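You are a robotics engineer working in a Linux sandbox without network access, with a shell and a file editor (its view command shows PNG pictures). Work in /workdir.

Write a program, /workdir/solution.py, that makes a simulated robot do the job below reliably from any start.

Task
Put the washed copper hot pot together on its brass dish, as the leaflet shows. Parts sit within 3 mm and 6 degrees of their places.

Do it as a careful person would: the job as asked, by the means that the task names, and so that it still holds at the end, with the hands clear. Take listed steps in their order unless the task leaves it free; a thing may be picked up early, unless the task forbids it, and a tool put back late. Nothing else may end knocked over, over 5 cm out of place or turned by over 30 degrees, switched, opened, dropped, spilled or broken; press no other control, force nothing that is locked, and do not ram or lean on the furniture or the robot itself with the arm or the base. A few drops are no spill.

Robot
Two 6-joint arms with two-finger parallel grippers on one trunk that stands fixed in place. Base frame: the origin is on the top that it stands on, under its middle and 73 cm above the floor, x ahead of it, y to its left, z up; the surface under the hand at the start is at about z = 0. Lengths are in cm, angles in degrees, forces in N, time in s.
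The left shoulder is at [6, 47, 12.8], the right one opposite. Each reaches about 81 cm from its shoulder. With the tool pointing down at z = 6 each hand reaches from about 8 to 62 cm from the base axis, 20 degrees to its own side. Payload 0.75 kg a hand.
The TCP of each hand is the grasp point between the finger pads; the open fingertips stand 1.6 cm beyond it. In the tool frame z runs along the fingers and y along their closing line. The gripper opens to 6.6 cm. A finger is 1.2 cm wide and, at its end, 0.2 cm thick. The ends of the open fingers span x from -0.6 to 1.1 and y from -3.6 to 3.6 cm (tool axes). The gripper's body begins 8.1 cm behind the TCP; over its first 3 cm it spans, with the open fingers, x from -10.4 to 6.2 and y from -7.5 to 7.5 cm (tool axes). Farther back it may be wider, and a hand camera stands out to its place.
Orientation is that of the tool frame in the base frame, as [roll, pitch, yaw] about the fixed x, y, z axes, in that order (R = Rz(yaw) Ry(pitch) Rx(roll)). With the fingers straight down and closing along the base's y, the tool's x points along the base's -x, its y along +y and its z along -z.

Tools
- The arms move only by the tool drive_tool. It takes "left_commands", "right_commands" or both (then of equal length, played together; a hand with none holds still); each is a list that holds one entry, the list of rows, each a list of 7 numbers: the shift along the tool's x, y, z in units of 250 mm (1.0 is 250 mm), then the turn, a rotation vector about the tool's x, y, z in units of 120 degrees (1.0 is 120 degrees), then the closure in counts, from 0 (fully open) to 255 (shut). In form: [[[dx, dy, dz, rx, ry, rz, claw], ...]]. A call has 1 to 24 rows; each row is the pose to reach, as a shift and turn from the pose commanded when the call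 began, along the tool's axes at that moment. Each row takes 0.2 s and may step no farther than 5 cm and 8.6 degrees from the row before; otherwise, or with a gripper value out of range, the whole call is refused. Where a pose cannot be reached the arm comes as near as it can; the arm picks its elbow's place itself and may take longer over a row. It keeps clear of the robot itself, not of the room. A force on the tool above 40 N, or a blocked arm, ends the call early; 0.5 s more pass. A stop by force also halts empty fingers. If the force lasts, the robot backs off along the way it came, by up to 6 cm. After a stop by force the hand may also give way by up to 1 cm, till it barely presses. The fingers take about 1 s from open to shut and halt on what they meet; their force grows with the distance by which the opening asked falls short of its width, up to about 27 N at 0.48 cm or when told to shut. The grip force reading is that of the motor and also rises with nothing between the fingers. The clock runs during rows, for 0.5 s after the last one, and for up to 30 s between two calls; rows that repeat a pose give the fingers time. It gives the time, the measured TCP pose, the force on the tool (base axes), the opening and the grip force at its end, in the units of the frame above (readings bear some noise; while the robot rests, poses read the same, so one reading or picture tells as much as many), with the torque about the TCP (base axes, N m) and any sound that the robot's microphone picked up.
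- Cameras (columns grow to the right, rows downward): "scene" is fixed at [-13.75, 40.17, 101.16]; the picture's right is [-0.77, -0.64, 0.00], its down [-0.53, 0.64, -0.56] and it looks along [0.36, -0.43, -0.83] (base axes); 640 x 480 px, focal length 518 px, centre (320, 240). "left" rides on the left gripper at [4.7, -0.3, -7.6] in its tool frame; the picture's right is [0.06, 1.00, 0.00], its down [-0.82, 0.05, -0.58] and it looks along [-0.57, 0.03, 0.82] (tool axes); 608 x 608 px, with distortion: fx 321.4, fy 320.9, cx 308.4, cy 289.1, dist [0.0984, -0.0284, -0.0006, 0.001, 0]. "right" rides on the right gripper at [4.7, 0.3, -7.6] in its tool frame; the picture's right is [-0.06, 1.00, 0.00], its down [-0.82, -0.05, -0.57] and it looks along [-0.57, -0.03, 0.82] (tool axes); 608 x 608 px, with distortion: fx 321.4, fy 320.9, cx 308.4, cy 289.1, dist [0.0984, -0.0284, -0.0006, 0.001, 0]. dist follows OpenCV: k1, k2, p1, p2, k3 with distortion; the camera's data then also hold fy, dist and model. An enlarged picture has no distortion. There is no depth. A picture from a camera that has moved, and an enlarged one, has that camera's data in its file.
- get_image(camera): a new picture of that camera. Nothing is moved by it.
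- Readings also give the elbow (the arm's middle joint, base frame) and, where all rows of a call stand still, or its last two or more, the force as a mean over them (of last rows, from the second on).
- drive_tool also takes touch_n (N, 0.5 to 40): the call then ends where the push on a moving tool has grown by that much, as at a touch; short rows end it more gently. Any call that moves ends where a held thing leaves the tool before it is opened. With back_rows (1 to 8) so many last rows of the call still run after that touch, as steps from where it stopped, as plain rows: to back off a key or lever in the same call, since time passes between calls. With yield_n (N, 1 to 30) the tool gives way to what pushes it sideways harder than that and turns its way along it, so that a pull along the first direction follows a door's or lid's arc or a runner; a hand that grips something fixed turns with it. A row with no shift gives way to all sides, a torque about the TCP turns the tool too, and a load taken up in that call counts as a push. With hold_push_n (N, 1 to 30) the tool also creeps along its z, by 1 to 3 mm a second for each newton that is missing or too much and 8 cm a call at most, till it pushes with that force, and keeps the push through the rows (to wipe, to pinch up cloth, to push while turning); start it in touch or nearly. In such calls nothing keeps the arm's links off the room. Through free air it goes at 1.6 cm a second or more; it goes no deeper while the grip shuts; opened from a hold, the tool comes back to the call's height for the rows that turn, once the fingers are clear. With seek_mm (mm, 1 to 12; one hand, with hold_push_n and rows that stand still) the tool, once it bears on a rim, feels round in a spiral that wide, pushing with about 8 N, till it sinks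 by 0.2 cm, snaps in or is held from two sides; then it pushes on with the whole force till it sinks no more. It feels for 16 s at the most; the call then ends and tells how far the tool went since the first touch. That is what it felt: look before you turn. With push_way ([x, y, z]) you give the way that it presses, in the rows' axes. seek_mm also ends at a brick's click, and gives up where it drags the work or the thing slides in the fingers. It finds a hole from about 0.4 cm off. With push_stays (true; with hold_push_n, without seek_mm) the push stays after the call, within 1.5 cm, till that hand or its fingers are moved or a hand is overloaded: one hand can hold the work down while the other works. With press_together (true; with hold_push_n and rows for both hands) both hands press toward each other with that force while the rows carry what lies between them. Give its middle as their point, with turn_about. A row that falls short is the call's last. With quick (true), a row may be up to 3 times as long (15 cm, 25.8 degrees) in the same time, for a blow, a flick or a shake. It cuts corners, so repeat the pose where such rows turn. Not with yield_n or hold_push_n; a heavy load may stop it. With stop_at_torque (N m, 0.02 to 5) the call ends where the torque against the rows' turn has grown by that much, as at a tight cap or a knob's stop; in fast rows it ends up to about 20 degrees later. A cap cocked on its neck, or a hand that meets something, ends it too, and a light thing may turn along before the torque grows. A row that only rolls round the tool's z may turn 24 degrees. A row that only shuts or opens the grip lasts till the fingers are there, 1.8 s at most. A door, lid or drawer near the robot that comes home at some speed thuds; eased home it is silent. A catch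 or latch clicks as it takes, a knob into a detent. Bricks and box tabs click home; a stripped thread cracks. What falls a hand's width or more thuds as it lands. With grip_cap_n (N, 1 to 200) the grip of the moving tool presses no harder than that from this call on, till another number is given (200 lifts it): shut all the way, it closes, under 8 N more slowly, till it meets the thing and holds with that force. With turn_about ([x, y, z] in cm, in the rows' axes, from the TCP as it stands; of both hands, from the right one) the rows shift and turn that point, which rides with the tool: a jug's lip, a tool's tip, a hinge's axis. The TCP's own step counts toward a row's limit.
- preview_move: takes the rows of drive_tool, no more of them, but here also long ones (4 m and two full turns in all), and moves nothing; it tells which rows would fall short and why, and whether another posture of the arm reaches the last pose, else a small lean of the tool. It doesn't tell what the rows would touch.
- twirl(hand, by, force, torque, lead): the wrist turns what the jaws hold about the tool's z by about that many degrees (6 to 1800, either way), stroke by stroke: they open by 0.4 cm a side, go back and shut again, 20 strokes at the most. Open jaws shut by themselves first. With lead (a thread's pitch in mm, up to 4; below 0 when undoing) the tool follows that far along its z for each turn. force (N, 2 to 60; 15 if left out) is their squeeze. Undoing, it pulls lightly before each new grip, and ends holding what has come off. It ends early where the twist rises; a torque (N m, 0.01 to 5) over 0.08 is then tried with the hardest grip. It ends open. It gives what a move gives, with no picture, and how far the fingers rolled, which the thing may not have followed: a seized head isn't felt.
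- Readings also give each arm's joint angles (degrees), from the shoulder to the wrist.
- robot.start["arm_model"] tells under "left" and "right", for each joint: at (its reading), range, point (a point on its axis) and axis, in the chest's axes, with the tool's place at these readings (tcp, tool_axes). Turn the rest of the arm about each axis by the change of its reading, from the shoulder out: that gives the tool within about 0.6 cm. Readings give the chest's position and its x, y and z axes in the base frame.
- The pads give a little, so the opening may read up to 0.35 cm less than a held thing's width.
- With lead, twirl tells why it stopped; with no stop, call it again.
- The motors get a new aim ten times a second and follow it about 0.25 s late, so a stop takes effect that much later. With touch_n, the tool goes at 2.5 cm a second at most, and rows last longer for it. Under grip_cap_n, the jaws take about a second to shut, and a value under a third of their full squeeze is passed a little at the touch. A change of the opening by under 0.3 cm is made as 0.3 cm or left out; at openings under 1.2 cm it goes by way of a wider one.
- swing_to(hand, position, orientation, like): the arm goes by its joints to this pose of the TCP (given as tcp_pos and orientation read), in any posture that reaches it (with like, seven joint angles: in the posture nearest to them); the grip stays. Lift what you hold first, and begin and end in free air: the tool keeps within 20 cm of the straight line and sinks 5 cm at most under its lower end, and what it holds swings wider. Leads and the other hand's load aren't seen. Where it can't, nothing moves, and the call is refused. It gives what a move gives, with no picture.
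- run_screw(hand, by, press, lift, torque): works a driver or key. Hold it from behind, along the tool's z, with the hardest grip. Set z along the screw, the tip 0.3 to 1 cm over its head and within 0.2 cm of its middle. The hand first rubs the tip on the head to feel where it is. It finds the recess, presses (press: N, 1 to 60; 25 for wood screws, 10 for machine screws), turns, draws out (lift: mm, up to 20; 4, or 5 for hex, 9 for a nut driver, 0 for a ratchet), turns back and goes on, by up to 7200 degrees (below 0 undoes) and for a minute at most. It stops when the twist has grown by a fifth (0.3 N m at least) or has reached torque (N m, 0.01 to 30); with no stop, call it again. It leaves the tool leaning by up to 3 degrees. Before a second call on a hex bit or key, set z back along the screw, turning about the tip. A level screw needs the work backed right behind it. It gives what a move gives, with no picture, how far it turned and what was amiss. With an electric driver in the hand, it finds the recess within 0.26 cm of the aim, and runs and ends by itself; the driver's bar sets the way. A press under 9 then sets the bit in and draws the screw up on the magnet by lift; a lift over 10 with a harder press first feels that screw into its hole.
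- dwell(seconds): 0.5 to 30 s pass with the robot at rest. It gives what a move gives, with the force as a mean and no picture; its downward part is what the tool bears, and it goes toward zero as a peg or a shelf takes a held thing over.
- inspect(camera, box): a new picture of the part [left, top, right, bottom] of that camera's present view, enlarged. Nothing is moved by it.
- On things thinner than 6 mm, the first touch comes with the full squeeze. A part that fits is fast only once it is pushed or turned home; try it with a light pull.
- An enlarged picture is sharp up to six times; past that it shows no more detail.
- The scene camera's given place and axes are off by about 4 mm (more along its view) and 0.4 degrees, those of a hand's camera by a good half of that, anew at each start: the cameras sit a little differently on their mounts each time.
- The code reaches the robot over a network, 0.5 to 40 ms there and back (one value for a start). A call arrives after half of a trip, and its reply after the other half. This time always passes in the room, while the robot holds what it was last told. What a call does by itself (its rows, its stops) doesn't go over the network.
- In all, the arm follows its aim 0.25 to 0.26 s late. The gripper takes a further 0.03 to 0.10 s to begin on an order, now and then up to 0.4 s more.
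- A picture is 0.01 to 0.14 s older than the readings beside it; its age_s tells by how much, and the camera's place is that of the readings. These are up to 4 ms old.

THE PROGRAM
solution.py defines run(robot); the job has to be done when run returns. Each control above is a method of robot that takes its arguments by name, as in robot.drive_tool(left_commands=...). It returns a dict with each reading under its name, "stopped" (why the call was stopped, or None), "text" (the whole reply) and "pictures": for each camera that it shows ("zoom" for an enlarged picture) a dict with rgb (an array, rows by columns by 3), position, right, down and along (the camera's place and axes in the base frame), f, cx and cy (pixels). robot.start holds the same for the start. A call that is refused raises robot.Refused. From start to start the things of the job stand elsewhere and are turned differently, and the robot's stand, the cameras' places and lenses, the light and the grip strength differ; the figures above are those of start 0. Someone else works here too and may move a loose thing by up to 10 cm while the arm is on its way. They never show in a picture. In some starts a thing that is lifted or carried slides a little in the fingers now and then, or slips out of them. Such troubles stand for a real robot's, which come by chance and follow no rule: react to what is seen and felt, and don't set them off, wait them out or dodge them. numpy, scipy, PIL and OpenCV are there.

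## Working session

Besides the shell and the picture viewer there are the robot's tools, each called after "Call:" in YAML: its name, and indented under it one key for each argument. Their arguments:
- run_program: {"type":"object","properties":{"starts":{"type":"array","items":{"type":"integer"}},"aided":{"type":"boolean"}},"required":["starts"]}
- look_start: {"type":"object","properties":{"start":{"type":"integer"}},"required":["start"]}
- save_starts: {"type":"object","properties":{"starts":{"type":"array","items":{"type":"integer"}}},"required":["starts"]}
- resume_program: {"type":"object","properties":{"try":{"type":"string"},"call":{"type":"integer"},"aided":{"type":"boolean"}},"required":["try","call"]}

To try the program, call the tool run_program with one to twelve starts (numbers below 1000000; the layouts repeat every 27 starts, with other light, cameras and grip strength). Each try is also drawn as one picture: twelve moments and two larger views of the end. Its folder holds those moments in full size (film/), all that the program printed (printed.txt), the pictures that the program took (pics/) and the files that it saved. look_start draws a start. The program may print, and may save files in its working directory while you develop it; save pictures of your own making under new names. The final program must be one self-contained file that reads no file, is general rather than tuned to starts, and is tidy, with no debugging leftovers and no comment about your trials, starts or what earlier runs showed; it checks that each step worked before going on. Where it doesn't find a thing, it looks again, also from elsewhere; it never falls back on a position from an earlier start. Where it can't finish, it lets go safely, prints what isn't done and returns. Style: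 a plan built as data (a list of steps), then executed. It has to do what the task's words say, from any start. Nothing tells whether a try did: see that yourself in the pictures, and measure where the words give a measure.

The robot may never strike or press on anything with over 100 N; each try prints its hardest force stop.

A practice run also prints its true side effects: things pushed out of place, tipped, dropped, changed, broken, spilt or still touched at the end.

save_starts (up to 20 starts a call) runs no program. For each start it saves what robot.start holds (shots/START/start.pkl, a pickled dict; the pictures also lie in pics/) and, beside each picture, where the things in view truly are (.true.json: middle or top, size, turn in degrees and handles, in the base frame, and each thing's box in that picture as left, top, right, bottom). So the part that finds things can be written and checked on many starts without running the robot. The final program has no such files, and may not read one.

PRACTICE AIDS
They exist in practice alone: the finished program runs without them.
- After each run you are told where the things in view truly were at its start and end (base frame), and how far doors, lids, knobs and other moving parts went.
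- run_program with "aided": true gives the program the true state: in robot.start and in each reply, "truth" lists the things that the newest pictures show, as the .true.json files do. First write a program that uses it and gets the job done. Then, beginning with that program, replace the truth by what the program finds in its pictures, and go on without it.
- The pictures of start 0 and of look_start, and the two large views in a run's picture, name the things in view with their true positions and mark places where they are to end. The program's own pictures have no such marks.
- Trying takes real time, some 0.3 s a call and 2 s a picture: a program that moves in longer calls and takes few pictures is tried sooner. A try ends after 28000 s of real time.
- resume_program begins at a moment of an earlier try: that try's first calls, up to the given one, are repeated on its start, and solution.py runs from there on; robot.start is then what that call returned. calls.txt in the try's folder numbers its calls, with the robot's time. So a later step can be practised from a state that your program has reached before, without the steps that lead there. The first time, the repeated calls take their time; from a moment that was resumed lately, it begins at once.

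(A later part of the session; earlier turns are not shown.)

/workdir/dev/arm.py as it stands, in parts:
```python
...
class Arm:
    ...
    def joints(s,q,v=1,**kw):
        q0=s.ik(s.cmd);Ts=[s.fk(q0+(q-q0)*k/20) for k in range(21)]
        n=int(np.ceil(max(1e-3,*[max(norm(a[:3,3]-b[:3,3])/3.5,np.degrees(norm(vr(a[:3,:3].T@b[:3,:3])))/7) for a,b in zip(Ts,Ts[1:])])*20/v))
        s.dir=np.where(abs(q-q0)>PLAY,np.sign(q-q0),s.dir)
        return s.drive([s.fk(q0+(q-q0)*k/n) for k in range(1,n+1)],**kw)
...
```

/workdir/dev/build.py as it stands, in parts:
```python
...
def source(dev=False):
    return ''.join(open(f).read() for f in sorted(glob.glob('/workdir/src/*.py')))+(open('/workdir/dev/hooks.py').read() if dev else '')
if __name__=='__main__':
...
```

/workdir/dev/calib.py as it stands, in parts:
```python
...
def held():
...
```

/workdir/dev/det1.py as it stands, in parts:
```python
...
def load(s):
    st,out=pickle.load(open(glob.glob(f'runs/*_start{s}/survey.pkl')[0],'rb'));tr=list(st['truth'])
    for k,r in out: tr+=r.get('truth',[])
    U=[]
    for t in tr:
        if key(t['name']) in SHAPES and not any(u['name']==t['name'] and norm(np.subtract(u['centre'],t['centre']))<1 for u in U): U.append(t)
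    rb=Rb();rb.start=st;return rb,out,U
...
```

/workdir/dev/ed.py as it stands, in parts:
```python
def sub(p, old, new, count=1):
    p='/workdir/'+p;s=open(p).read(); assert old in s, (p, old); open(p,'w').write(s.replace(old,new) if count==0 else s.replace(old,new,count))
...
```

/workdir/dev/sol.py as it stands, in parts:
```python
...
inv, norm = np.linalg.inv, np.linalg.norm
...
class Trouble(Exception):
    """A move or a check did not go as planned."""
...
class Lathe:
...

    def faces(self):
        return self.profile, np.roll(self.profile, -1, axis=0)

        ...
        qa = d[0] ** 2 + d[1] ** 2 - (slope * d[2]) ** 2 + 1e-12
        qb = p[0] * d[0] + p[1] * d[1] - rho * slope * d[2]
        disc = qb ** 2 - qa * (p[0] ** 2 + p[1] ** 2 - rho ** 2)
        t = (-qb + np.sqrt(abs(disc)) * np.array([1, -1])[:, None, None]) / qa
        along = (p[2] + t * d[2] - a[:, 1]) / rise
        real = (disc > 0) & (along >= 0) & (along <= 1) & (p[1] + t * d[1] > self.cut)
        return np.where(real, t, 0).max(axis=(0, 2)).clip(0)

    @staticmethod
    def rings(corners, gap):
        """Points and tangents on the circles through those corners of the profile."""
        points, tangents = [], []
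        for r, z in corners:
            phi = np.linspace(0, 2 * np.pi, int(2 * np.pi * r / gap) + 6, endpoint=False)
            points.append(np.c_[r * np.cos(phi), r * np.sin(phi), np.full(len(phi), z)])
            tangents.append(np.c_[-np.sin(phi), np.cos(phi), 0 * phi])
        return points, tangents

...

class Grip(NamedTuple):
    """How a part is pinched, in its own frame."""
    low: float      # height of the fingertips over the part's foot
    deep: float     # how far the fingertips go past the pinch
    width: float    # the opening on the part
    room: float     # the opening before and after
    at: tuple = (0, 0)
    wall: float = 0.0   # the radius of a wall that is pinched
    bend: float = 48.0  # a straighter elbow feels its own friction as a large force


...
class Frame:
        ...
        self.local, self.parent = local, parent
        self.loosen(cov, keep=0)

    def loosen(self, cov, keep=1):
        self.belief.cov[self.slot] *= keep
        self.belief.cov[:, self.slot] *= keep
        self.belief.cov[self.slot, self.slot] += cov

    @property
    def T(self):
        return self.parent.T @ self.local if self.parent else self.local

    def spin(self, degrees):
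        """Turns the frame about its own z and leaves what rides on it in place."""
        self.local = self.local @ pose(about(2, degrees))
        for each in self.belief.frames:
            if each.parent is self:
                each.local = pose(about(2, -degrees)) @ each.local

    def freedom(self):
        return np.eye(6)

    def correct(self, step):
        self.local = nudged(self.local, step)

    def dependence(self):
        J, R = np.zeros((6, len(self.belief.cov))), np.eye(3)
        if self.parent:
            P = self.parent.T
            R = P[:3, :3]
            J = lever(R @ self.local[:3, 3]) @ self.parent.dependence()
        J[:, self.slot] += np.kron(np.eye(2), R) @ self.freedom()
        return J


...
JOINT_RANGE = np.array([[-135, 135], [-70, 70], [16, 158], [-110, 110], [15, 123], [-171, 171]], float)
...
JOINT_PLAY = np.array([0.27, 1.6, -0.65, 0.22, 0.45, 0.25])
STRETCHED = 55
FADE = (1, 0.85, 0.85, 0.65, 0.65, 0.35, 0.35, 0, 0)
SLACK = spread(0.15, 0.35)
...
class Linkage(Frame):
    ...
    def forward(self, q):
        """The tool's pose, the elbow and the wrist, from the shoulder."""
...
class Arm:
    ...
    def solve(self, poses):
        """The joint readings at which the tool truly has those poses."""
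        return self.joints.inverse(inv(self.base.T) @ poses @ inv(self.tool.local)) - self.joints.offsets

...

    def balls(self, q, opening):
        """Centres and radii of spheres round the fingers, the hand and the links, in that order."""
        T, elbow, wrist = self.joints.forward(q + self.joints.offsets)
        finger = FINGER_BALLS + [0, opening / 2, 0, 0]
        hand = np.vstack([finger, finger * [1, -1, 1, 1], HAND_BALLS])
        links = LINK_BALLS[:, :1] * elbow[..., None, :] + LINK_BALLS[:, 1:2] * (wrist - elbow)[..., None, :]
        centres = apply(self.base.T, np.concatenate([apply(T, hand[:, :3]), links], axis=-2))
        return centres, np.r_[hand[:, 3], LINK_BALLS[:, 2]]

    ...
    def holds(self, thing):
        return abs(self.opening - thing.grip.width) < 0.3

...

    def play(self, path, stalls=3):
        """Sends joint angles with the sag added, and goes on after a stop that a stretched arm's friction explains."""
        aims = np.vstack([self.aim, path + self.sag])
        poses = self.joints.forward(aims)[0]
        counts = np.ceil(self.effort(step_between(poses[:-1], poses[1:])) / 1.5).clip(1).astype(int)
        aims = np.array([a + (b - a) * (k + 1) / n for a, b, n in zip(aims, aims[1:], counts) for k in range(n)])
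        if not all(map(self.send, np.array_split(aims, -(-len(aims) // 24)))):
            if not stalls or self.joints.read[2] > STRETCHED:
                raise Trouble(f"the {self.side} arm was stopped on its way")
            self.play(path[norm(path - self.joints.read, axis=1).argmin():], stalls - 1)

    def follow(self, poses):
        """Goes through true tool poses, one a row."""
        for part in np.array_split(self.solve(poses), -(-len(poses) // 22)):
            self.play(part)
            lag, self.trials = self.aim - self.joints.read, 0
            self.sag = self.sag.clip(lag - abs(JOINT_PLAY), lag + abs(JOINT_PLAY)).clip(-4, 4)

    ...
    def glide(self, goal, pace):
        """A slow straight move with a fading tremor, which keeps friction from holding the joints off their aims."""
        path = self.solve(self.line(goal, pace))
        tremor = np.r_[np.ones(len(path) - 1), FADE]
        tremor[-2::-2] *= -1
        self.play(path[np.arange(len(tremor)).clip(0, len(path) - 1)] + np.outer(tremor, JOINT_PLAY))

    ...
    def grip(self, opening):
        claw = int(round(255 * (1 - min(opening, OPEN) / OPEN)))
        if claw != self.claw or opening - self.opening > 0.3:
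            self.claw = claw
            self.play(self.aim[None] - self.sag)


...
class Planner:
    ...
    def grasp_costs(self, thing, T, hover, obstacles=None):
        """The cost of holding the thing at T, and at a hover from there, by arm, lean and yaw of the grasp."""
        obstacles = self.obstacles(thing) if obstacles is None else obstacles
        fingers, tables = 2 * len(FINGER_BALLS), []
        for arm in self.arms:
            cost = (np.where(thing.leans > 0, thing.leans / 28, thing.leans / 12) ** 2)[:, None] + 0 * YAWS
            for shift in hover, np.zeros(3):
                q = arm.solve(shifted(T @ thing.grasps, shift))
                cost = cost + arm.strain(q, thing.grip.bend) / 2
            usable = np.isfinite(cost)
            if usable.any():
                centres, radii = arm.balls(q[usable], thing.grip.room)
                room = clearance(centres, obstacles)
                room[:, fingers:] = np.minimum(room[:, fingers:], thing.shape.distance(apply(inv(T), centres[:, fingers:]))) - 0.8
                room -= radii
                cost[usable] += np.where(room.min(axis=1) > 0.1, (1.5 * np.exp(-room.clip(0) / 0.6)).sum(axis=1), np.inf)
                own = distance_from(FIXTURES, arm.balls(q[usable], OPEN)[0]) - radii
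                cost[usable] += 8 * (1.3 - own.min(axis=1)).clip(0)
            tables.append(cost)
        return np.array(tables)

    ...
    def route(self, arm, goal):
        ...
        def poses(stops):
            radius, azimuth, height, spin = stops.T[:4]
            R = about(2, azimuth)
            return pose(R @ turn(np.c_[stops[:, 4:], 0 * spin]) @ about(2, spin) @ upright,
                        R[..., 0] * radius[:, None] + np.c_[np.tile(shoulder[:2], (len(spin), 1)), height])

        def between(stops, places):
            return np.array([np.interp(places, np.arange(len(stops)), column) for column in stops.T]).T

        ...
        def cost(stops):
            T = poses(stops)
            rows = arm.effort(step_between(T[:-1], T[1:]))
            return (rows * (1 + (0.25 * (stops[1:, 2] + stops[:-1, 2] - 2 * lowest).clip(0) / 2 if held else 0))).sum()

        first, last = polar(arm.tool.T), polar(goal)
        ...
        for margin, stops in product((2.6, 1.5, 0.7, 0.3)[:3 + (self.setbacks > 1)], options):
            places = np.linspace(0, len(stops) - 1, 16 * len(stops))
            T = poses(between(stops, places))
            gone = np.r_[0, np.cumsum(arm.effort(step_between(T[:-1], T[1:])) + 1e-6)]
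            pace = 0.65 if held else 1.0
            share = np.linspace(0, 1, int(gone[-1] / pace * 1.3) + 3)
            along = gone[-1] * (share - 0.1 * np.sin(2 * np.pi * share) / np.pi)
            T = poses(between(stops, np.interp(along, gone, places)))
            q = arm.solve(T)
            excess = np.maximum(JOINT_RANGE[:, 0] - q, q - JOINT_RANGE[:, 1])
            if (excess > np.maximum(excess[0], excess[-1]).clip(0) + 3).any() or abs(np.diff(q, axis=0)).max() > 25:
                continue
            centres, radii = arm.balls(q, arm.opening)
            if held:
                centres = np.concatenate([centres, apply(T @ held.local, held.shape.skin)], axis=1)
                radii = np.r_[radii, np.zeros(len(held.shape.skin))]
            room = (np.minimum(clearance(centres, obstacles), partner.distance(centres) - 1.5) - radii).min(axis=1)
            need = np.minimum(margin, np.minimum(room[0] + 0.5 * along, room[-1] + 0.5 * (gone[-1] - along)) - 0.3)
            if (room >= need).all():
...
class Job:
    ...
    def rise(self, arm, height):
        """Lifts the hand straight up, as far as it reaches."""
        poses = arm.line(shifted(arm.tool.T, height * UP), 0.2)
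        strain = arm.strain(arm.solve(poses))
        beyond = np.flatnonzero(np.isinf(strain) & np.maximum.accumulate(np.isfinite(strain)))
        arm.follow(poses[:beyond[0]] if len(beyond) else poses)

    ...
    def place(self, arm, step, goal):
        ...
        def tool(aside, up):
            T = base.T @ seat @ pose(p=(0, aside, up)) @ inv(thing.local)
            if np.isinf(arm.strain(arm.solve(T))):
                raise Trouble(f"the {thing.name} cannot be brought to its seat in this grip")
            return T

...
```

```bash
cd /workdir; cat > /tmp/e.py <<'EOF'
import sys; sys.path.insert(0,'/workdir/dev')
from ed import *
sub('src/50_arm.py','STRETCHED = 55\n','')
between('src/50_arm.py','    @staticmethod\n    def strain','    def balls','''    @property
    def bend(self):
        """The bend of the elbow that suits the hand's load."""
        return self.held.grip.bend if self.held else BEND

    @staticmethod
    def stretch(q, bend):
        return ((bend - q[..., 2]).clip(0) / 6) ** 2

    def strain(self, q, bend=BEND):
        """How awkward a posture is, the more so with less bend in the elbow; infinite beyond the joints' ranges."""
        room = np.minimum(q - JOINT_RANGE[:, 0], JOINT_RANGE[:, 1] - q)
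        cost = (6 * np.exp(-room.clip(0) / [5, 5, 14, 15, 9, 10])).sum(axis=-1) + (abs(q[..., 3]) + abs(q[..., 5])) / 200
        return np.where((room > 0).all(axis=-1), cost + self.stretch(q, bend), np.inf)

    def overstretched(self, q):
        """Whether the elbow is so straight that its friction would stop the arm with what it holds."""
        return q[..., 2] < (self.bend - 24 if self.held else JOINT_RANGE[2, 0])

''')
between('src/50_arm.py','    def play(','        poses = self.joints.forward(aims)[0]','''    def play(self, path, tremor=0, stalls=3):
        """Sends joint angles with sag and tremor added. Goes on more calmly after a stop that friction explains."""
        tremor = np.broadcast_to(tremor, len(path))
        aims = np.vstack([self.aim, path + self.sag + np.outer(tremor, JOINT_PLAY)])
''')
between('src/50_arm.py','            if not stalls or self.joints.read[2] > STRETCHED','    def follow','''            if not stalls or self.joints.read[2] > self.bend + 5:
                raise Trouble(f"the {self.side} arm was stopped on its way")
            reached = norm(path - self.joints.read, axis=1).argmin()
            self.play(path[reached:], tremor[reached:] / 2, stalls - 1)

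''')
sub('src/50_arm.py','''        self.play(path[np.arange(len(tremor)).clip(0, len(path) - 1)] + np.outer(tremor, JOINT_PLAY))''','''        self.play(path[np.arange(len(tremor)).clip(0, len(path) - 1)], tremor)''')
sub('src/25_parts.py','''class Grip(NamedTuple):''','''BEND = 48.0     # a straighter elbow feels its own friction as a large force


class Grip(NamedTuple):''')
sub('src/25_parts.py','''    bend: float = 48.0  # a straighter elbow feels its own friction as a large force''','''    bend: float = BEND  # the elbow's bend that its weight calls for''')
sub('src/60_world.py','''arm.strain(q, thing.grip.bend) / 2''','''arm.strain(q, thing.grip.bend + 2 * self.setbacks) / 2''')
sub('src/60_world.py','''            return (rows * (1 + (0.25 * (stops[1:, 2] + stops[:-1, 2] - 2 * lowest).clip(0) / 2 if held else 0))).sum()
''','''            if not held:
                return rows.sum()
            above = ((stops[1:, 2] + stops[:-1, 2]) / 2 - lowest).clip(0)
            return rows @ (1 + 0.25 * above) + arm.stretch(arm.solve(T), arm.bend - 8).max()
''')
between('src/80_job.py','        strain = arm.strain(arm.solve(poses))','    def face','''        q = arm.solve(poses)
        within = np.isfinite(arm.strain(q))
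        beyond = np.maximum.accumulate(~within & np.maximum.accumulate(within) | arm.overstretched(q))
        if not beyond[0]:
            arm.follow(poses[~beyond])

''')
sub('src/80_job.py','''            if np.isinf(arm.strain(arm.solve(T))):
''','''            q = arm.solve(T)
            if np.isinf(arm.strain(q)) or arm.overstretched(q):
''')
EOF
python3 /tmp/e.py; python3 dev/build.py; grep -n "Arm.strain\|STRETCHED" src/*.py dev/*.py | grep -v "dev/sol.py" | head; OMP_NUM_THREADS=1 timeout 300 python3 dev/stress.py 32 150
```

```text
Counter({'cases': 69, 'relays': 16})
```

Call:
run_program:
  starts: [235,262,289,255,282,250]

```text
start 235: the program ran to its end; ended at 857 s after 423 calls; force stops 0; side effects: none; picture: runs/028_start235/film.png
truly, at the start (base frame, cm): brass dish middle [29.1, 12.4, 1.7], turned 2.0 degrees; ash pan middle [22.8, -4.8, 2.1], turned -99.0 degrees; charcoal grate middle [20.6, -18.7, 1.6], turned -30.0 degrees; copper pedestal middle [47.5, 15.7, 3.8], turned 78.0 degrees; copper pot middle [40.7, -35.3, 5.8], turned -88.0 degrees; half lid middle [46.3, 30.6, 2.3], turned -38.0 degrees; half lid middle [18.3, 33.0, 2.3], turned -24.0 degrees; chimney pipe middle [27.0, -30.0, 4.1], turned -69.0 degrees; damper middle [25.9, -43.4, 2.4], turned 56.0 degrees; white prep board middle [35.5, -1.3, 0.4], turned -90.0 degrees; hot pot leaflet middle [66.9, -2.6, 13.3], turned -89.0 degrees
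truly, at the end (base frame, cm): brass dish middle [29.1, 12.4, 1.7], turned 2.0 degrees; copper pedestal middle [29.1, 12.3, 4.4], turned 62.0 degrees; copper pot middle [29.1, 12.3, 11.6], turned 16.0 degrees; half lid middle [27.9, 16.5, 13.3], turned 16.0 degrees; half lid middle [30.3, 8.0, 13.3], turned -164.0 degrees; chimney pipe middle [29.0, 12.3, 17.7], turned -129.0 degrees; damper middle [28.9, 12.3, 21.8], turned 26.0 degrees
Setback: the grate is not where it was.
Setback: the pot cannot be brought to its seat in this grip.
The hot pot stands assembled on its dish.
calls 423 pics 154 wall 601 cpu 58 clock 856.5

start 262: the program ran to its end; ended at 920 s after 453 calls; force stops 0; side effects: none; picture: runs/028_start262/film.png
truly, at the start (base frame, cm): brass dish middle [29.1, 12.4, 1.7], turned 2.0 degrees; ash pan middle [22.8, -4.8, 2.1], turned -99.0 degrees; charcoal grate middle [20.6, -18.7, 1.6], turned -30.0 degrees; copper pedestal middle [47.5, 15.7, 3.8], turned 78.0 degrees; copper pot middle [40.7, -35.3, 5.8], turned -88.0 degrees; half lid middle [46.3, 30.6, 2.3], turned -38.0 degrees; half lid middle [18.3, 33.0, 2.3], turned -24.0 degrees; chimney pipe middle [27.0, -30.0, 4.1], turned -69.0 degrees; damper middle [25.9, -43.4, 2.4], turned 56.0 degrees; white prep board middle [35.5, -1.3, 0.4], turned -90.0 degrees; hot pot leaflet middle [66.9, -2.6, 13.3], turned -89.0 degrees
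truly, at the end (base frame, cm): brass dish middle [29.1, 12.4, 1.7], turned 2.0 degrees; copper pot middle [29.2, 12.3, 11.6], turned -118.0 degrees; half lid middle [25.2, 14.3, 13.3], turned 63.0 degrees; half lid middle [33.1, 10.2, 13.3], turned -118.0 degrees; chimney pipe middle [29.2, 12.3, 17.7], turned 48.0 degrees; damper middle [29.1, 12.3, 21.8], turned 14.0 degrees
Setback: the pan left the fingers.
Setback: the pan left the fingers.
Setback: the pot left the fingers.
Setback: the lid 1 left the fingers.
Setback: the pipe left the fingers.
The hot pot stands assembled on its dish.
calls 453 pics 163 wall 616 cpu 63 clock 919.7

start 289: the program ran to its end; ended at 610 s after 272 calls; force stops 0; side effects: none; picture: runs/028_start289/film.png
truly, at the start (base frame, cm): brass dish middle [29.1, 12.4, 1.7], turned 2.0 degrees; ash pan middle [22.8, -4.8, 2.1], turned -99.0 degrees; charcoal grate middle [20.6, -18.7, 1.6], turned -30.0 degrees; copper pedestal middle [47.5, 15.7, 3.8], turned 78.0 degrees; copper pot middle [40.7, -35.4, 5.8], turned -88.0 degrees; half lid middle [46.3, 30.6, 2.3], turned -38.0 degrees; half lid middle [18.3, 33.0, 2.3], turned -24.0 degrees; chimney pipe middle [27.0, -30.0, 4.1], turned -69.0 degrees; damper middle [25.8, -43.4, 2.4], turned 56.0 degrees; white prep board middle [35.5, -1.3, 0.4], turned -90.0 degrees; hot pot leaflet middle [66.9, -2.6, 13.3], turned -89.0 degrees
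truly, at the end (base frame, cm): brass dish middle [29.1, 12.4, 1.7], turned 2.0 degrees; ash pan middle [38.5, 23.8, 2.1], turned 45.0 degrees; charcoal grate middle [20.6, -18.7, 1.6], turned -30.0 degrees; copper pedestal middle [47.5, 15.7, 3.8], turned 78.0 degrees; copper pot middle [40.7, -35.4, 5.8], turned -88.0 degrees; half lid middle [46.3, 30.6, 2.3], turned -38.0 degrees; half lid middle [18.3, 33.0, 2.3], turned -24.0 degrees; chimney pipe middle [27.0, -30.0, 4.1], turned -69.0 degrees; damper middle [25.8, -43.4, 2.4], turned 56.0 degrees
Setback: the pan was not seen over its seat.
Setback: the pan was not seen over its seat.
Setback: the pan was not seen over its seat.
Setback: the pan was not seen over its seat.
Setback: the pan was not seen over its seat.
Setback: the pan was not seen over its seat.
Setback: the pan was not seen over its seat.
Not done: the pan is not on the dish.
Not done: the grate is not on the pan.
Not done: the pedestal is not on the dish.
Not done: the pot is not on the pedestal.
Not done: the lid 1 is not on the pot.
Not done: the lid 2 is not on the pot.
Not done: the pipe is not on the pot.
Not done: the damper is not on the pipe.
calls 272 pics 77 wall 394 cpu 37 clock 609.8

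start 255: the program ran to its end; ended at 866 s after 426 calls; force stops 0; side effects: none; picture: runs/028_start255/film.png
truly, at the start (base frame, cm): brass dish middle [40.3, 9.9, 1.7], turned 156.0 degrees; ash pan middle [21.3, 16.0, 2.1], turned -153.0 degrees; charcoal grate middle [22.5, -31.9, 1.6], turned -44.0 degrees; copper pedestal middle [39.2, 27.2, 3.8], turned 1.0 degrees; copper pot middle [38.9, -28.3, 5.8], turned -90.0 degrees; half lid middle [42.1, 47.8, 2.3], turned -49.0 degrees; half lid middle [14.6, 30.5, 2.0], turned 95.0 degrees; chimney pipe middle [19.9, -18.3, 4.1], turned 88.0 degrees; damper middle [16.5, -9.7, 2.1], turned -114.0 degrees; white prep board middle [35.0, 6.7, 0.4], turned -89.0 degrees; hot pot leaflet middle [65.8, 3.9, 13.3], turned -91.0 degrees
truly, at the end (base frame, cm): brass dish middle [40.3, 9.9, 1.7], turned 156.0 degrees; copper pedestal middle [40.4, 10.0, 4.4], turned -46.0 degrees; copper pot middle [40.5, 9.9, 11.6], turned -15.0 degrees; half lid middle [39.2, 5.7, 13.3], turned 164.0 degrees; half lid middle [41.5, 14.2, 13.3], turned -15.0 degrees; chimney pipe middle [40.4, 9.9, 17.7], turned 118.0 degrees; damper middle [40.3, 9.9, 21.8], turned -71.0 degrees
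Setback: the pot cannot be brought to its seat in this grip.
The hot pot stands assembled on its dish.
calls 426 pics 150 wall 620 cpu 60 clock 866.2

start 282: the program ran to its end; ended at 495 s after 255 calls; force stops 37, the hardest at 40 N; side effects: none; picture: runs/028_start282/film.png
truly, at the start (base frame, cm): brass dish middle [40.3, 9.9, 1.7], turned 156.0 degrees; ash pan middle [21.3, 16.0, 2.1], turned -153.0 degrees; charcoal grate middle [22.5, -31.9, 1.6], turned -44.0 degrees; copper pedestal middle [39.2, 27.2, 3.8], turned 1.0 degrees; copper pot middle [38.9, -28.3, 5.8], turned -90.0 degrees; half lid middle [42.1, 47.8, 2.3], turned -49.0 degrees; half lid middle [14.6, 30.5, 2.0], turned 95.0 degrees; chimney pipe middle [19.9, -18.3, 4.1], turned 88.0 degrees; damper middle [16.5, -9.7, 2.1], turned -114.0 degrees; white prep board middle [35.0, 6.7, 0.4], turned -89.0 degrees; hot pot leaflet middle [65.8, 3.9, 13.3], turned -91.0 degrees
truly, at the end (base frame, cm): brass dish middle [40.3, 9.9, 1.7], turned 156.0 degrees; ash pan middle [40.4, 9.9, 2.7], turned -140.0 degrees; charcoal grate middle [40.4, 9.9, 4.1], turned -7.0 degrees; copper pedestal middle [40.3, 9.9, 4.4], turned -14.0 degrees; copper pot middle [31.8, -8.6, 5.8], turned 165.0 degrees; half lid middle [42.1, 47.8, 2.3], turned -49.0 degrees; half lid middle [14.6, 30.5, 2.0], turned 95.0 degrees; chimney pipe middle [19.9, -18.3, 4.1], turned 88.0 degrees; damper middle [16.5, -9.7, 2.1], turned -114.0 degrees
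Setback: the grate is not where it was.
Setback: the pot cannot be brought to its seat in this grip.
Setback: the right arm was stopped on its way.
Setback: the right arm was stopped on its way.
Setback: the left arm was stopped on its way.
Setback: the left arm was stopped on its way.
Setback: the left arm was stopped on its way.
Setback: the left arm was stopped on its way.
Setback: the left arm was stopped on its way.
Setback: the left arm was stopped on its way.
Setback: the left arm was stopped on its way.
Not done: the pot is not on the pedestal.
Not done: the lid 1 is not on the pot.
Not done: the lid 2 is not on the pot.
Not done: the pipe is not on the pot.
Not done: the damper is not on the pipe.
calls 255 pics 71 wall 348 cpu 36 clock 495.1

start 250: the program ran to its end; ended at 784 s after 387 calls; force stops 0; side effects: none; picture: runs/028_start250/film.png
truly, at the start (base frame, cm): brass dish middle [41.6, 8.0, 1.7], turned 13.0 degrees; ash pan middle [16.6, 8.3, 1.8], turned 17.0 degrees; charcoal grate middle [18.1, -28.3, 1.6], turned 97.0 degrees; copper pedestal middle [46.7, 25.0, 3.8], turned -49.0 degrees; copper pot middle [42.9, -18.4, 5.8], turned 79.0 degrees; half lid middle [47.2, 44.6, 2.3], turned -30.0 degrees; half lid middle [17.1, 26.0, 2.2], turned -40.0 degrees; chimney pipe middle [12.9, -5.3, 3.3], turned -70.0 degrees; damper middle [6.0, -13.8, 1.6], turned 47.0 degrees; white prep board middle [35.5, 9.0, 0.4], turned -90.0 degrees; hot pot leaflet middle [66.1, 6.2, 13.3], turned -91.0 degrees
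truly, at the end (base frame, cm): brass dish middle [41.6, 8.0, 1.7], turned 13.0 degrees; ash pan middle [41.6, 8.0, 2.7], turned 142.0 degrees; copper pedestal middle [41.6, 8.0, 4.4], turned -73.0 degrees; copper pot middle [41.6, 7.9, 11.6], turned 41.0 degrees; half lid middle [44.5, 4.5, 13.3], turned -139.0 degrees; half lid middle [38.7, 11.2, 13.3], turned 41.0 degrees; chimney pipe middle [41.7, 7.8, 17.7], turned -22.0 degrees; damper middle [41.7, 7.9, 21.8], turned 119.0 degrees
Setback: the grate left the fingers.
The hot pot stands assembled on its dish.
calls 387 pics 134 wall 554 cpu 52 clock 783.9
```

```bash
cd /workdir; ls; ls runs | tail -20; wc -l src/*.py; ls runs/028_start289; ls runs/028_start289/v | head -100
```

```text
__pycache__
dev
pics
runs
shots
solution.py
src
start0
025_start231
026_start232
026_start233
026_start234
026_start235
026_start236
026_start237
026_start238
026_start239
026_start240
026_start241
026_start242
026_start243
027_start235
028_start235
028_start250
028_start255
028_start262
028_start282
028_start289
   98 src/10_geometry.py
  141 src/20_shapes.py
  105 src/25_parts.py
  155 src/30_vision.py
  114 src/35_search.py
   83 src/40_belief.py
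  208 src/50_arm.py
  284 src/60_world.py
  140 src/70_sight.py
  394 src/80_job.py
 1722 total
calls.txt
film
film.png
fits.pkl
log.txt
pics
printed.txt
solution.py
v
0000_start_l.jpg
0000_start_r.jpg
0006_survey_s.jpg
0008_survey_l.jpg
0012_survey_r.jpg
0017_pickpan_l.jpg
0020_pickpan_l.jpg
0030_placepan_r.jpg
0031_placepan_l.jpg
0037_placepan_r.jpg
0038_placepan_l.jpg
0041_downpan_l.jpg
0053_survey_s.jpg
0056_pickpan_l.jpg
0059_pickpan_l.jpg
0070_placepan_r.jpg
0071_placepan_l.jpg
0076_placepan_r.jpg
0077_placepan_l.jpg
0080_downpan_l.jpg
0092_survey_s.jpg
0095_pickpan_l.jpg
0098_pickpan_l.jpg
0109_placepan_r.jpg
0110_placepan_l.jpg
0117_placepan_r.jpg
0118_placepan_l.jpg
0121_downpan_l.jpg
0132_survey_s.jpg
0135_pickpan_l.jpg
0138_pickpan_l.jpg
0150_placepan_r.jpg
0151_placepan_l.jpg
0155_downpan_l.jpg
0166_survey_s.jpg
0168_pickpan_l.jpg
0171_pickpan_l.jpg
0181_placepan_r.jpg
0182_placepan_l.jpg
0186_placepan_r.jpg
0187_placepan_l.jpg
0190_downpan_l.jpg
0201_survey_s.jpg
0204_pickpan_l.jpg
0207_pickpan_l.jpg
0217_placepan_r.jpg
0218_placepan_l.jpg
0224_placepan_r.jpg
0225_placepan_l.jpg
0228_downpan_l.jpg
0239_survey_s.jpg
0242_pickpan_l.jpg
0245_pickpan_l.jpg
0254_placepan_r.jpg
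0255_placepan_l.jpg
0261_placepan_r.jpg
0262_placepan_l.jpg
0265_downpan_l.jpg
```

```bash
cd /workdir; cat src/10_geometry.py src/20_shapes.py src/25_parts.py
```

```text
"""Puts the copper hot pot together on its brass dish.

PLAN lists the steps. The parts are found by laying models of their edges on the pictures. One Gaussian belief holds
the errors of the cameras, the joints and the parts, so that each picture also corrects the arms. While one hand
lowers a part into its seat, the camera of the other watches from the side.
Lengths are in cm and angles in degrees; rotation vectors are in radians.
"""
from itertools import product
from typing import NamedTuple

import cv2
import numpy as np
from scipy.ndimage import gaussian_filter1d
from scipy.spatial import ConvexHull
from scipy.spatial.transform import Rotation

inv, norm = np.linalg.inv, np.linalg.norm
UP = np.array([0.0, 0.0, 1.0])


class Trouble(Exception):
    """A move or a check did not go as planned."""


# ---------------------------------------------------------------- geometry

def turn(vectors):
    return Rotation.from_rotvec(vectors).as_matrix()


def turn_of(R):
    return Rotation.from_matrix(R).as_rotvec()


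def about(axis, degrees):
    c, s = np.cos(np.radians(degrees)), np.sin(np.radians(degrees))
    R, i, j = np.zeros(np.shape(c) + (3, 3)), (axis + 1) % 3, (axis + 2) % 3
    R[..., axis, axis], R[..., i, i], R[..., i, j], R[..., j, i], R[..., j, j] = 1, c, -s, s, c
    return R


def pose(R=np.eye(3), p=(0, 0, 0)):
    T = np.zeros(np.broadcast_shapes(np.shape(R)[:-2], np.shape(p)[:-1]) + (4, 4))
    T[..., :3, :3], T[..., :3, 3], T[..., 3, 3] = R, p, 1
    return T


def apply(T, points):
    shift = T[:3, 3] if T.ndim == 2 else T[..., None, :3, 3]
    return np.asarray(points, float) @ T[..., :3, :3].swapaxes(-1, -2) + shift


def unit(v):
    v = np.asarray(v, float)
    return v / np.maximum(norm(v, axis=-1, keepdims=True), 1e-12)


def shifted(T, shift):
    return pose(T[..., :3, :3], T[..., :3, 3] + shift)


def nudged(T, step):
    """T after a shift and a turn about its own origin, both in the outer axes."""
    return pose(turn(step[..., 3:]) @ T[:3, :3], T[:3, 3] + step[..., :3])


def step_between(A, B):
    return np.concatenate([B[..., :3, 3] - A[..., :3, 3], turn_of(B[..., :3, :3] @ A[..., :3, :3].swapaxes(-1, -2))], -1)


def angle(a, b):
    return float(np.degrees(np.arccos(np.clip(unit(a) @ unit(b), -1, 1))))


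def heading(v):
    return float(np.degrees(np.arctan2(v[1], v[0])))


def wrap(degrees, period=360):
    return (degrees + period / 2) % period - period / 2


def swing(a, b):
    """The shortest turn from direction a to direction b."""
    return turn(unit(np.cross(a, b)) * np.radians(angle(a, b)))


def spread(shift, tilt, yaw=None):
    """Covariance of a pose from its standard deviations in cm and degrees."""
    turns = np.radians([tilt, tilt, tilt if yaw is None else yaw])
    return np.diag(np.r_[np.broadcast_to(shift, 3), turns] ** 2)


def lever(arm):
    """Maps a step of a frame to the step of a frame that rides on it at that offset."""
    M = np.eye(6)
    M[:3, 3:] = np.cross(arm, np.eye(3))
    return M


# ---------------------------------------------------------------- shapes

class Lathe:
    """A turned body: a closed profile of (radius, height), optionally cut off below y = cut."""
    CELL, RIM = 0.05, 10.0

    def __init__(self, profile, at=(0, 0), cut=-np.inf, soft=()):
        self.profile, self.cut = np.array(profile, float), cut
        self.at = np.array([*at, 0.0])
        self.creases = [i for i, (r, _) in enumerate(profile) if r > 0 and i not in soft]
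        cells = np.rint((self.profile + [0, self.RIM]) / self.CELL).astype(np.int32)
        outside = np.ones(cells.max(axis=0)[::-1] + int(self.RIM / self.CELL), np.uint8)
        self.field = cv2.distanceTransform(cv2.fillPoly(outside, [cells], 0), cv2.DIST_L2, 5) * self.CELL

    def distance(self, points):
        x, y, z = np.moveaxis(points - self.at, -1, 0)
        rows, columns = self.field.shape
        row = ((z + self.RIM) / self.CELL + 0.5).clip(0, rows - 1).astype(int)
        column = (np.hypot(x, y) / self.CELL + 0.5).clip(0, columns - 1).astype(int)
        return np.hypot(self.field[row, column], np.maximum(self.cut - y, 0))

    def faces(self):
        return self.profile, np.roll(self.profile, -1, axis=0)

    def hit(self, points, eye):
        """Distance from each point to the last surface on its way to the eye, or 0."""
        a, b = self.faces()
        rise = np.where(abs(b[:, 1] - a[:, 1]) < 1e-3, 1e-3, b[:, 1] - a[:, 1])
        slope = (b[:, 0] - a[:, 0]) / rise
        p, d = (points - self.at).T[:, :, None], unit(eye - points).T[:, :, None]
        rho = a[:, 0] + slope * (p[2] - a[:, 1])
        qa = d[0] ** 2 + d[1] ** 2 - (slope * d[2]) ** 2 + 1e-12
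        qb = p[0] * d[0] + p[1] * d[1] - rho * slope * d[2]
        disc = qb ** 2 - qa * (p[0] ** 2 + p[1] ** 2 - rho ** 2)
        t = (-qb + np.sqrt(abs(disc)) * np.array([1, -1])[:, None, None]) / qa
        along = (p[2] + t * d[2] - a[:, 1]) / rise
        real = (disc > 0) & (along >= 0) & (along <= 1) & (p[1] + t * d[1] > self.cut)
        return np.where(real, t, 0).max(axis=(0, 2)).clip(0)

    @staticmethod
    def rings(corners, gap):
        """Points and tangents on the circles through those corners of the profile."""
        points, tangents = [], []
        for r, z in corners:
            phi = np.linspace(0, 2 * np.pi, int(2 * np.pi * r / gap) + 6, endpoint=False)
            points.append(np.c_[r * np.cos(phi), r * np.sin(phi), np.full(len(phi), z)])
            tangents.append(np.c_[-np.sin(phi), np.cos(phi), 0 * phi])
        return points, tangents

    def edges(self, eye, gap):
        """Points and tangents on the creases and on the outline as seen from the eye."""
        points, tangents = self.rings(self.profile[self.creases], gap)
        e = eye - self.at
        for a, b in zip(*self.faces()):
            count = int(norm(b - a) / gap + 0.5)
            if b[1] - a[1] < 0.3 or a[0] == 0 or not count:
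                continue
            cosine = (a[0] + (b[0] - a[0]) / (b[1] - a[1]) * (e[2] - a[1])) / (norm(e[:2]) + 1e-9)
            for side in (-1, 1) if abs(cosine) < 0.98 else ():
                phi = np.arctan2(e[1], e[0]) + side * np.arccos(cosine)
                A, B = (np.array([r * np.cos(phi), r * np.sin(phi), z]) for r, z in (a, b))
                points.append(A + np.outer((np.arange(count) + 0.5) / count, B - A))
                tangents.append(np.tile(unit(B - A), (count, 1)))
        points, tangents = np.vstack(points), np.vstack(tangents)
        keep = points[:, 1] > self.cut
        return points[keep] + self.at, tangents[keep]

    def skin(self):
        """A sparse cloud of points on the body's outside."""
        hull = self.profile[ConvexHull(self.profile).vertices]
        corners = [c for i, c in enumerate(hull) if not i or norm(hull[:i] - c, axis=1).min() > 0.8]
        points = np.vstack(self.rings(corners, 3.0)[0])
        return points[points[:, 1] > self.cut - 0.5] + self.at


class Shape:
    """Turned bodies, with straight edges and round bars, each given by its two ends."""
    BAR = 0.37

    def __init__(self, lathes, lines=(), bars=()):
        self.lathes = lathes
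        self.lines, self.bars = (np.reshape(ends, (-1, 2, 3)) for ends in (lines, bars))
        self.round = not len(lines)
        self.skin = np.vstack([body.skin() for body in lathes] + [*self.lines, *self.bars])
        self.radius = np.hypot(*self.skin[:, :2].T).max()
        self.middle = (self.skin.min(axis=0) + self.skin.max(axis=0)) / 2
        if self.round:
            self.middle[:2] = 0
        self.span = norm(self.skin - self.middle, axis=1).max()

    def distance(self, points):
        bars = [norm(points - (a + b) / 2, axis=-1) - norm(b - a) / 2 - self.BAR for a, b in self.bars]
        return np.min([body.distance(points) for body in self.lathes] + bars, axis=0)

    def hides(self, points, eye):
        way = unit(eye - points)
        ahead = ((self.middle - points) * way).sum(axis=1).clip(0)
        hidden = norm(points + ahead[:, None] * way - self.middle, axis=1) < self.span + 0.5
        if hidden.any():
            hidden[hidden] = sum(body.hit(points[hidden], eye) > 0.07 for body in self.lathes) > 0
        return hidden

    def edges(self, eye, gap):
        found = [body.edges(eye, gap) for body in self.lathes]
        for a, b in self.lines:
            count = int(norm(b - a) / gap * 1.5) + 1
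            found.append((a + np.outer((np.arange(count) + 0.5) / count, b - a), np.tile(unit(b - a), (count, 1))))
        points, tangents = (np.vstack(column) for column in zip(*found))
        seen = ~self.hides(points, eye)
        return points[seen], tangents[seen]


class Block:
    """The convex hull of some corners."""

    def __init__(self, corners):
        self.planes = ConvexHull(np.array(corners, float)).equations

    def hides(self, points, eye):
        start = points @ self.planes[:, :3].T + self.planes[:, 3] - 0.1
        rate = (eye - points) @ self.planes[:, :3].T + 1e-12
        t = -start / rate
        enter = np.where(rate < 0, t, 0).max(axis=1).clip(0)
        return enter < np.where(rate > 0, t, 1).min(axis=1).clip(None, 1)


class Balls:
    """Spheres, as rows of centre and radius."""

    def __init__(self, rows):
        self.centres, self.radii = rows[:, :3], rows[:, 3]

    def distance(self, points):
        return (norm(points[..., None, :] - self.centres, axis=-1) - self.radii).min(axis=-1)

    def hides(self, points, eye):
        way, to = unit(eye - points)[:, None], self.centres - points[:, None]
        ahead = (to * way).sum(axis=2).clip(0, norm(eye - points, axis=1)[:, None])
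        return (norm(to - ahead[..., None] * way, axis=2) < self.radii).any(axis=1)


def knob(at, top):
    return Lathe([(0, top - 1.5), (0.65, top - 1.5), (0.87, top - 1.25), (0.87, top - 0.25), (0.65, top), (0, top)],
                 at, soft=(1, 3))


def handle(side):
    bends = [(8.3, -1.77, 4.4), (9.7, -1.6, 4.73), (10.28, -1.0, 4.75), (10.28, 1.0, 4.75), (9.7, 1.6, 4.73), (8.3, 1.77, 4.4)]
    bends = [(side * x, y, z) for x, y, z in bends]
    return [bends[i:i + 2] for i in (0, 2, 4)]


SHAPES = {
    "dish": Shape([Lathe([(0, 0), (8.24, 0), (8.29, 0.08), (8.29, 1.8), (8.01, 1.8), (7.96, 1.72), (7.94, 0.6), (4.65, 0.6),
                          (4.65, 1.25), (4.42, 1.28), (4.28, 1.11), (4.28, 0.6), (3.03, 0.6), (3.03, 1.18), (2.82, 1.17),
                          (2.7, 1.03), (2.7, 0.6), (0, 0.6)])]),
    "pan": Shape([Lathe([(0, 0), (2.48, 0), (2.6, 0.12), (2.6, 2.6), (2.3, 2.6), (2.2, 2.5), (2.2, 0.4), (0, 0.4)])]),
    "grate": Shape([Lathe([(0, 0), (1.95, 0), (2.1, 0.17), (2.1, 0.8), (2.8, 0.8), (2.8, 1.6), (0, 1.6)])]),
    "pedestal": Shape([Lathe([(3.77, 0), (4.17, 0), (4.17, 2.1), (4.17, 4.0), (4.17, 5.97), (3.92, 5.99), (3.77, 5.83),
                              (3.77, 4.0), (3.77, 2.1)])]),
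    "pot": Shape([Lathe([(3.15, 0), (3.62, 0), (3.62, 0.78), (4.4, 0.8), (6.53, 1.22), (7.76, 2.66), (8.19, 5.4),
                         (8.42, 5.47), (8.45, 5.73), (7.85, 5.73), (7.42, 2.89), (6.34, 1.59), (2.73, 1.19), (2.48, 5.35),
                         (2.97, 5.33), (2.98, 5.73), (2.32, 5.73), (2.23, 9.94), (1.92, 9.93), (2.44, 0.79), (3.15, 0.79)],
                        soft=(3, 5, 6))],
                 bars=handle(1) + handle(-1)),
    "lid": Shape([Lathe([(2.57, 0.65), (3.3, 0.65), (3.3, 0), (3.6, 0), (3.6, 0.65), (7.2, 0.65), (7.2, 0), (7.55, 0),
                         (7.55, 0.65), (8.5, 0.65), (8.5, 1.0), (2.57, 1.0)], cut=0.3), knob((0, 5.0), 3.0)],
                 lines=[((s * 2.57, 0.3, z), (s * 8.5, 0.3, z)) for s in (-1, 1) for z in (0.65, 1.0)]),
    "pipe": Shape([Lathe([(2.4, 0), (2.7, 0), (2.69, 2.22), (2.68, 2.62), (2.23, 2.65), (2.22, 6.61), (1.97, 6.62),
                          (1.9, 6.5), (1.9, 2.3), (2.4, 2.3)])]),
    "damper": Shape([Lathe([(0, 0), (1.65, 0), (1.8, 0.17), (1.8, 0.8), (2.5, 0.8), (2.5, 1.2), (0, 1.2)]),
                     knob((0, 0), 3.2)]),
}
FINGER_EDGES = Shape([], [np.multiply(ends, (1, side, 1)) for side in (1, -1) for ends in (
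    ((0.78, 3.3, 1.6), (-0.2, 3.32, 1.6)), ((0.8, 3.45, 1.6), (1.43, 4.7, -1.4)), ((-0.19, 3.3, 1.6), (-1.12, 3.3, -4.0)))])


class Look(NamedTuple):
    """How a part is told from other things."""
    colour: str
    share: float            # the share of its outline that has that colour
    sure: float             # the likeness from which a match counts
    tilts: tuple = (0,)     # how it may lean on the board's edge
    plain: tuple = None     # radius and height of a face that is evenly lit


LOOKS = {
    "dish": Look("brass", 0.6, 0.5),
    "pan": Look("black", 0.6, 0.56, (0, -14)),
    "grate": Look("black", 0.6, 0.6, (0, -14), (2.3, 1.6)),
    "pedestal": Look("copper", 0.45, 0.51),
    "pot": Look("copper", 0.12, 0.45),
    "lid": Look("copper", 0.55, 0.54),
    "pipe": Look("copper", 0.6, 0.57, (0, -14)),
    "damper": Look("brass", 0.3, 0.5, (0, -14, -28)),
}


BEND = 48.0     # a straighter elbow feels its own friction as a large force


class Grip(NamedTuple):
    """How a part is pinched, in its own frame."""
    low: float      # height of the fingertips over the part's foot
    deep: float     # how far the fingertips go past the pinch
    width: float    # the opening on the part
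    room: float     # the opening before and after
    at: tuple = (0, 0)
    wall: float = 0.0   # the radius of a wall that is pinched
    bend: float = BEND  # the elbow's bend that its weight calls for


GRIPS = {
    "pan": Grip(1.1, 0.8, 5.0, 6.6),
    "grate": Grip(0.45, 0.8, 5.49, 6.6),
    "pedestal": Grip(3.9, 1.1, 0.4, 2.0, wall=3.95),
    "pot": Grip(7.4, 1.4, 4.55, 6.6, bend=66),
    "lid": Grip(1.4, 0.8, 1.7, 3.4, at=(0, 5.0)),
    "pipe": Grip(4.0, 1.4, 4.4, 6.6),
    "damper": Grip(1.6, 0.8, 1.68, 3.4),
}


class Step(NamedTuple):
    """A part goes on another."""
    part: str
    on: str
    rise: float         # how high it sits there
    high: float         # how far over that it arrives
    low: float          # and is lined up
    aside: float = 0.0  # how far from the middle it arrives
    yaw: float = None   # its turn, where that matters


PLAN = [
    Step("pan", "dish", 0.6, 3.2, 1.0),
    Step("grate", "pan", 1.8, 3.2, 1.25),
    Step("pedestal", "dish", 0.6, 5.6, 1.1),
    Step("pot", "pedestal", 5.21, 3.2, 1.25),
    Step("lid 1", "pot", 5.1, 6.4, 1.3, aside=1.5, yaw=0),
    Step("lid 2", "pot", 5.1, 6.4, 1.3, aside=1.5, yaw=180),
    Step("pipe", "pot", 7.75, 4.5, 2.7),
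    Step("damper", "pipe", 5.8, 3.0, 1.25),
]
```

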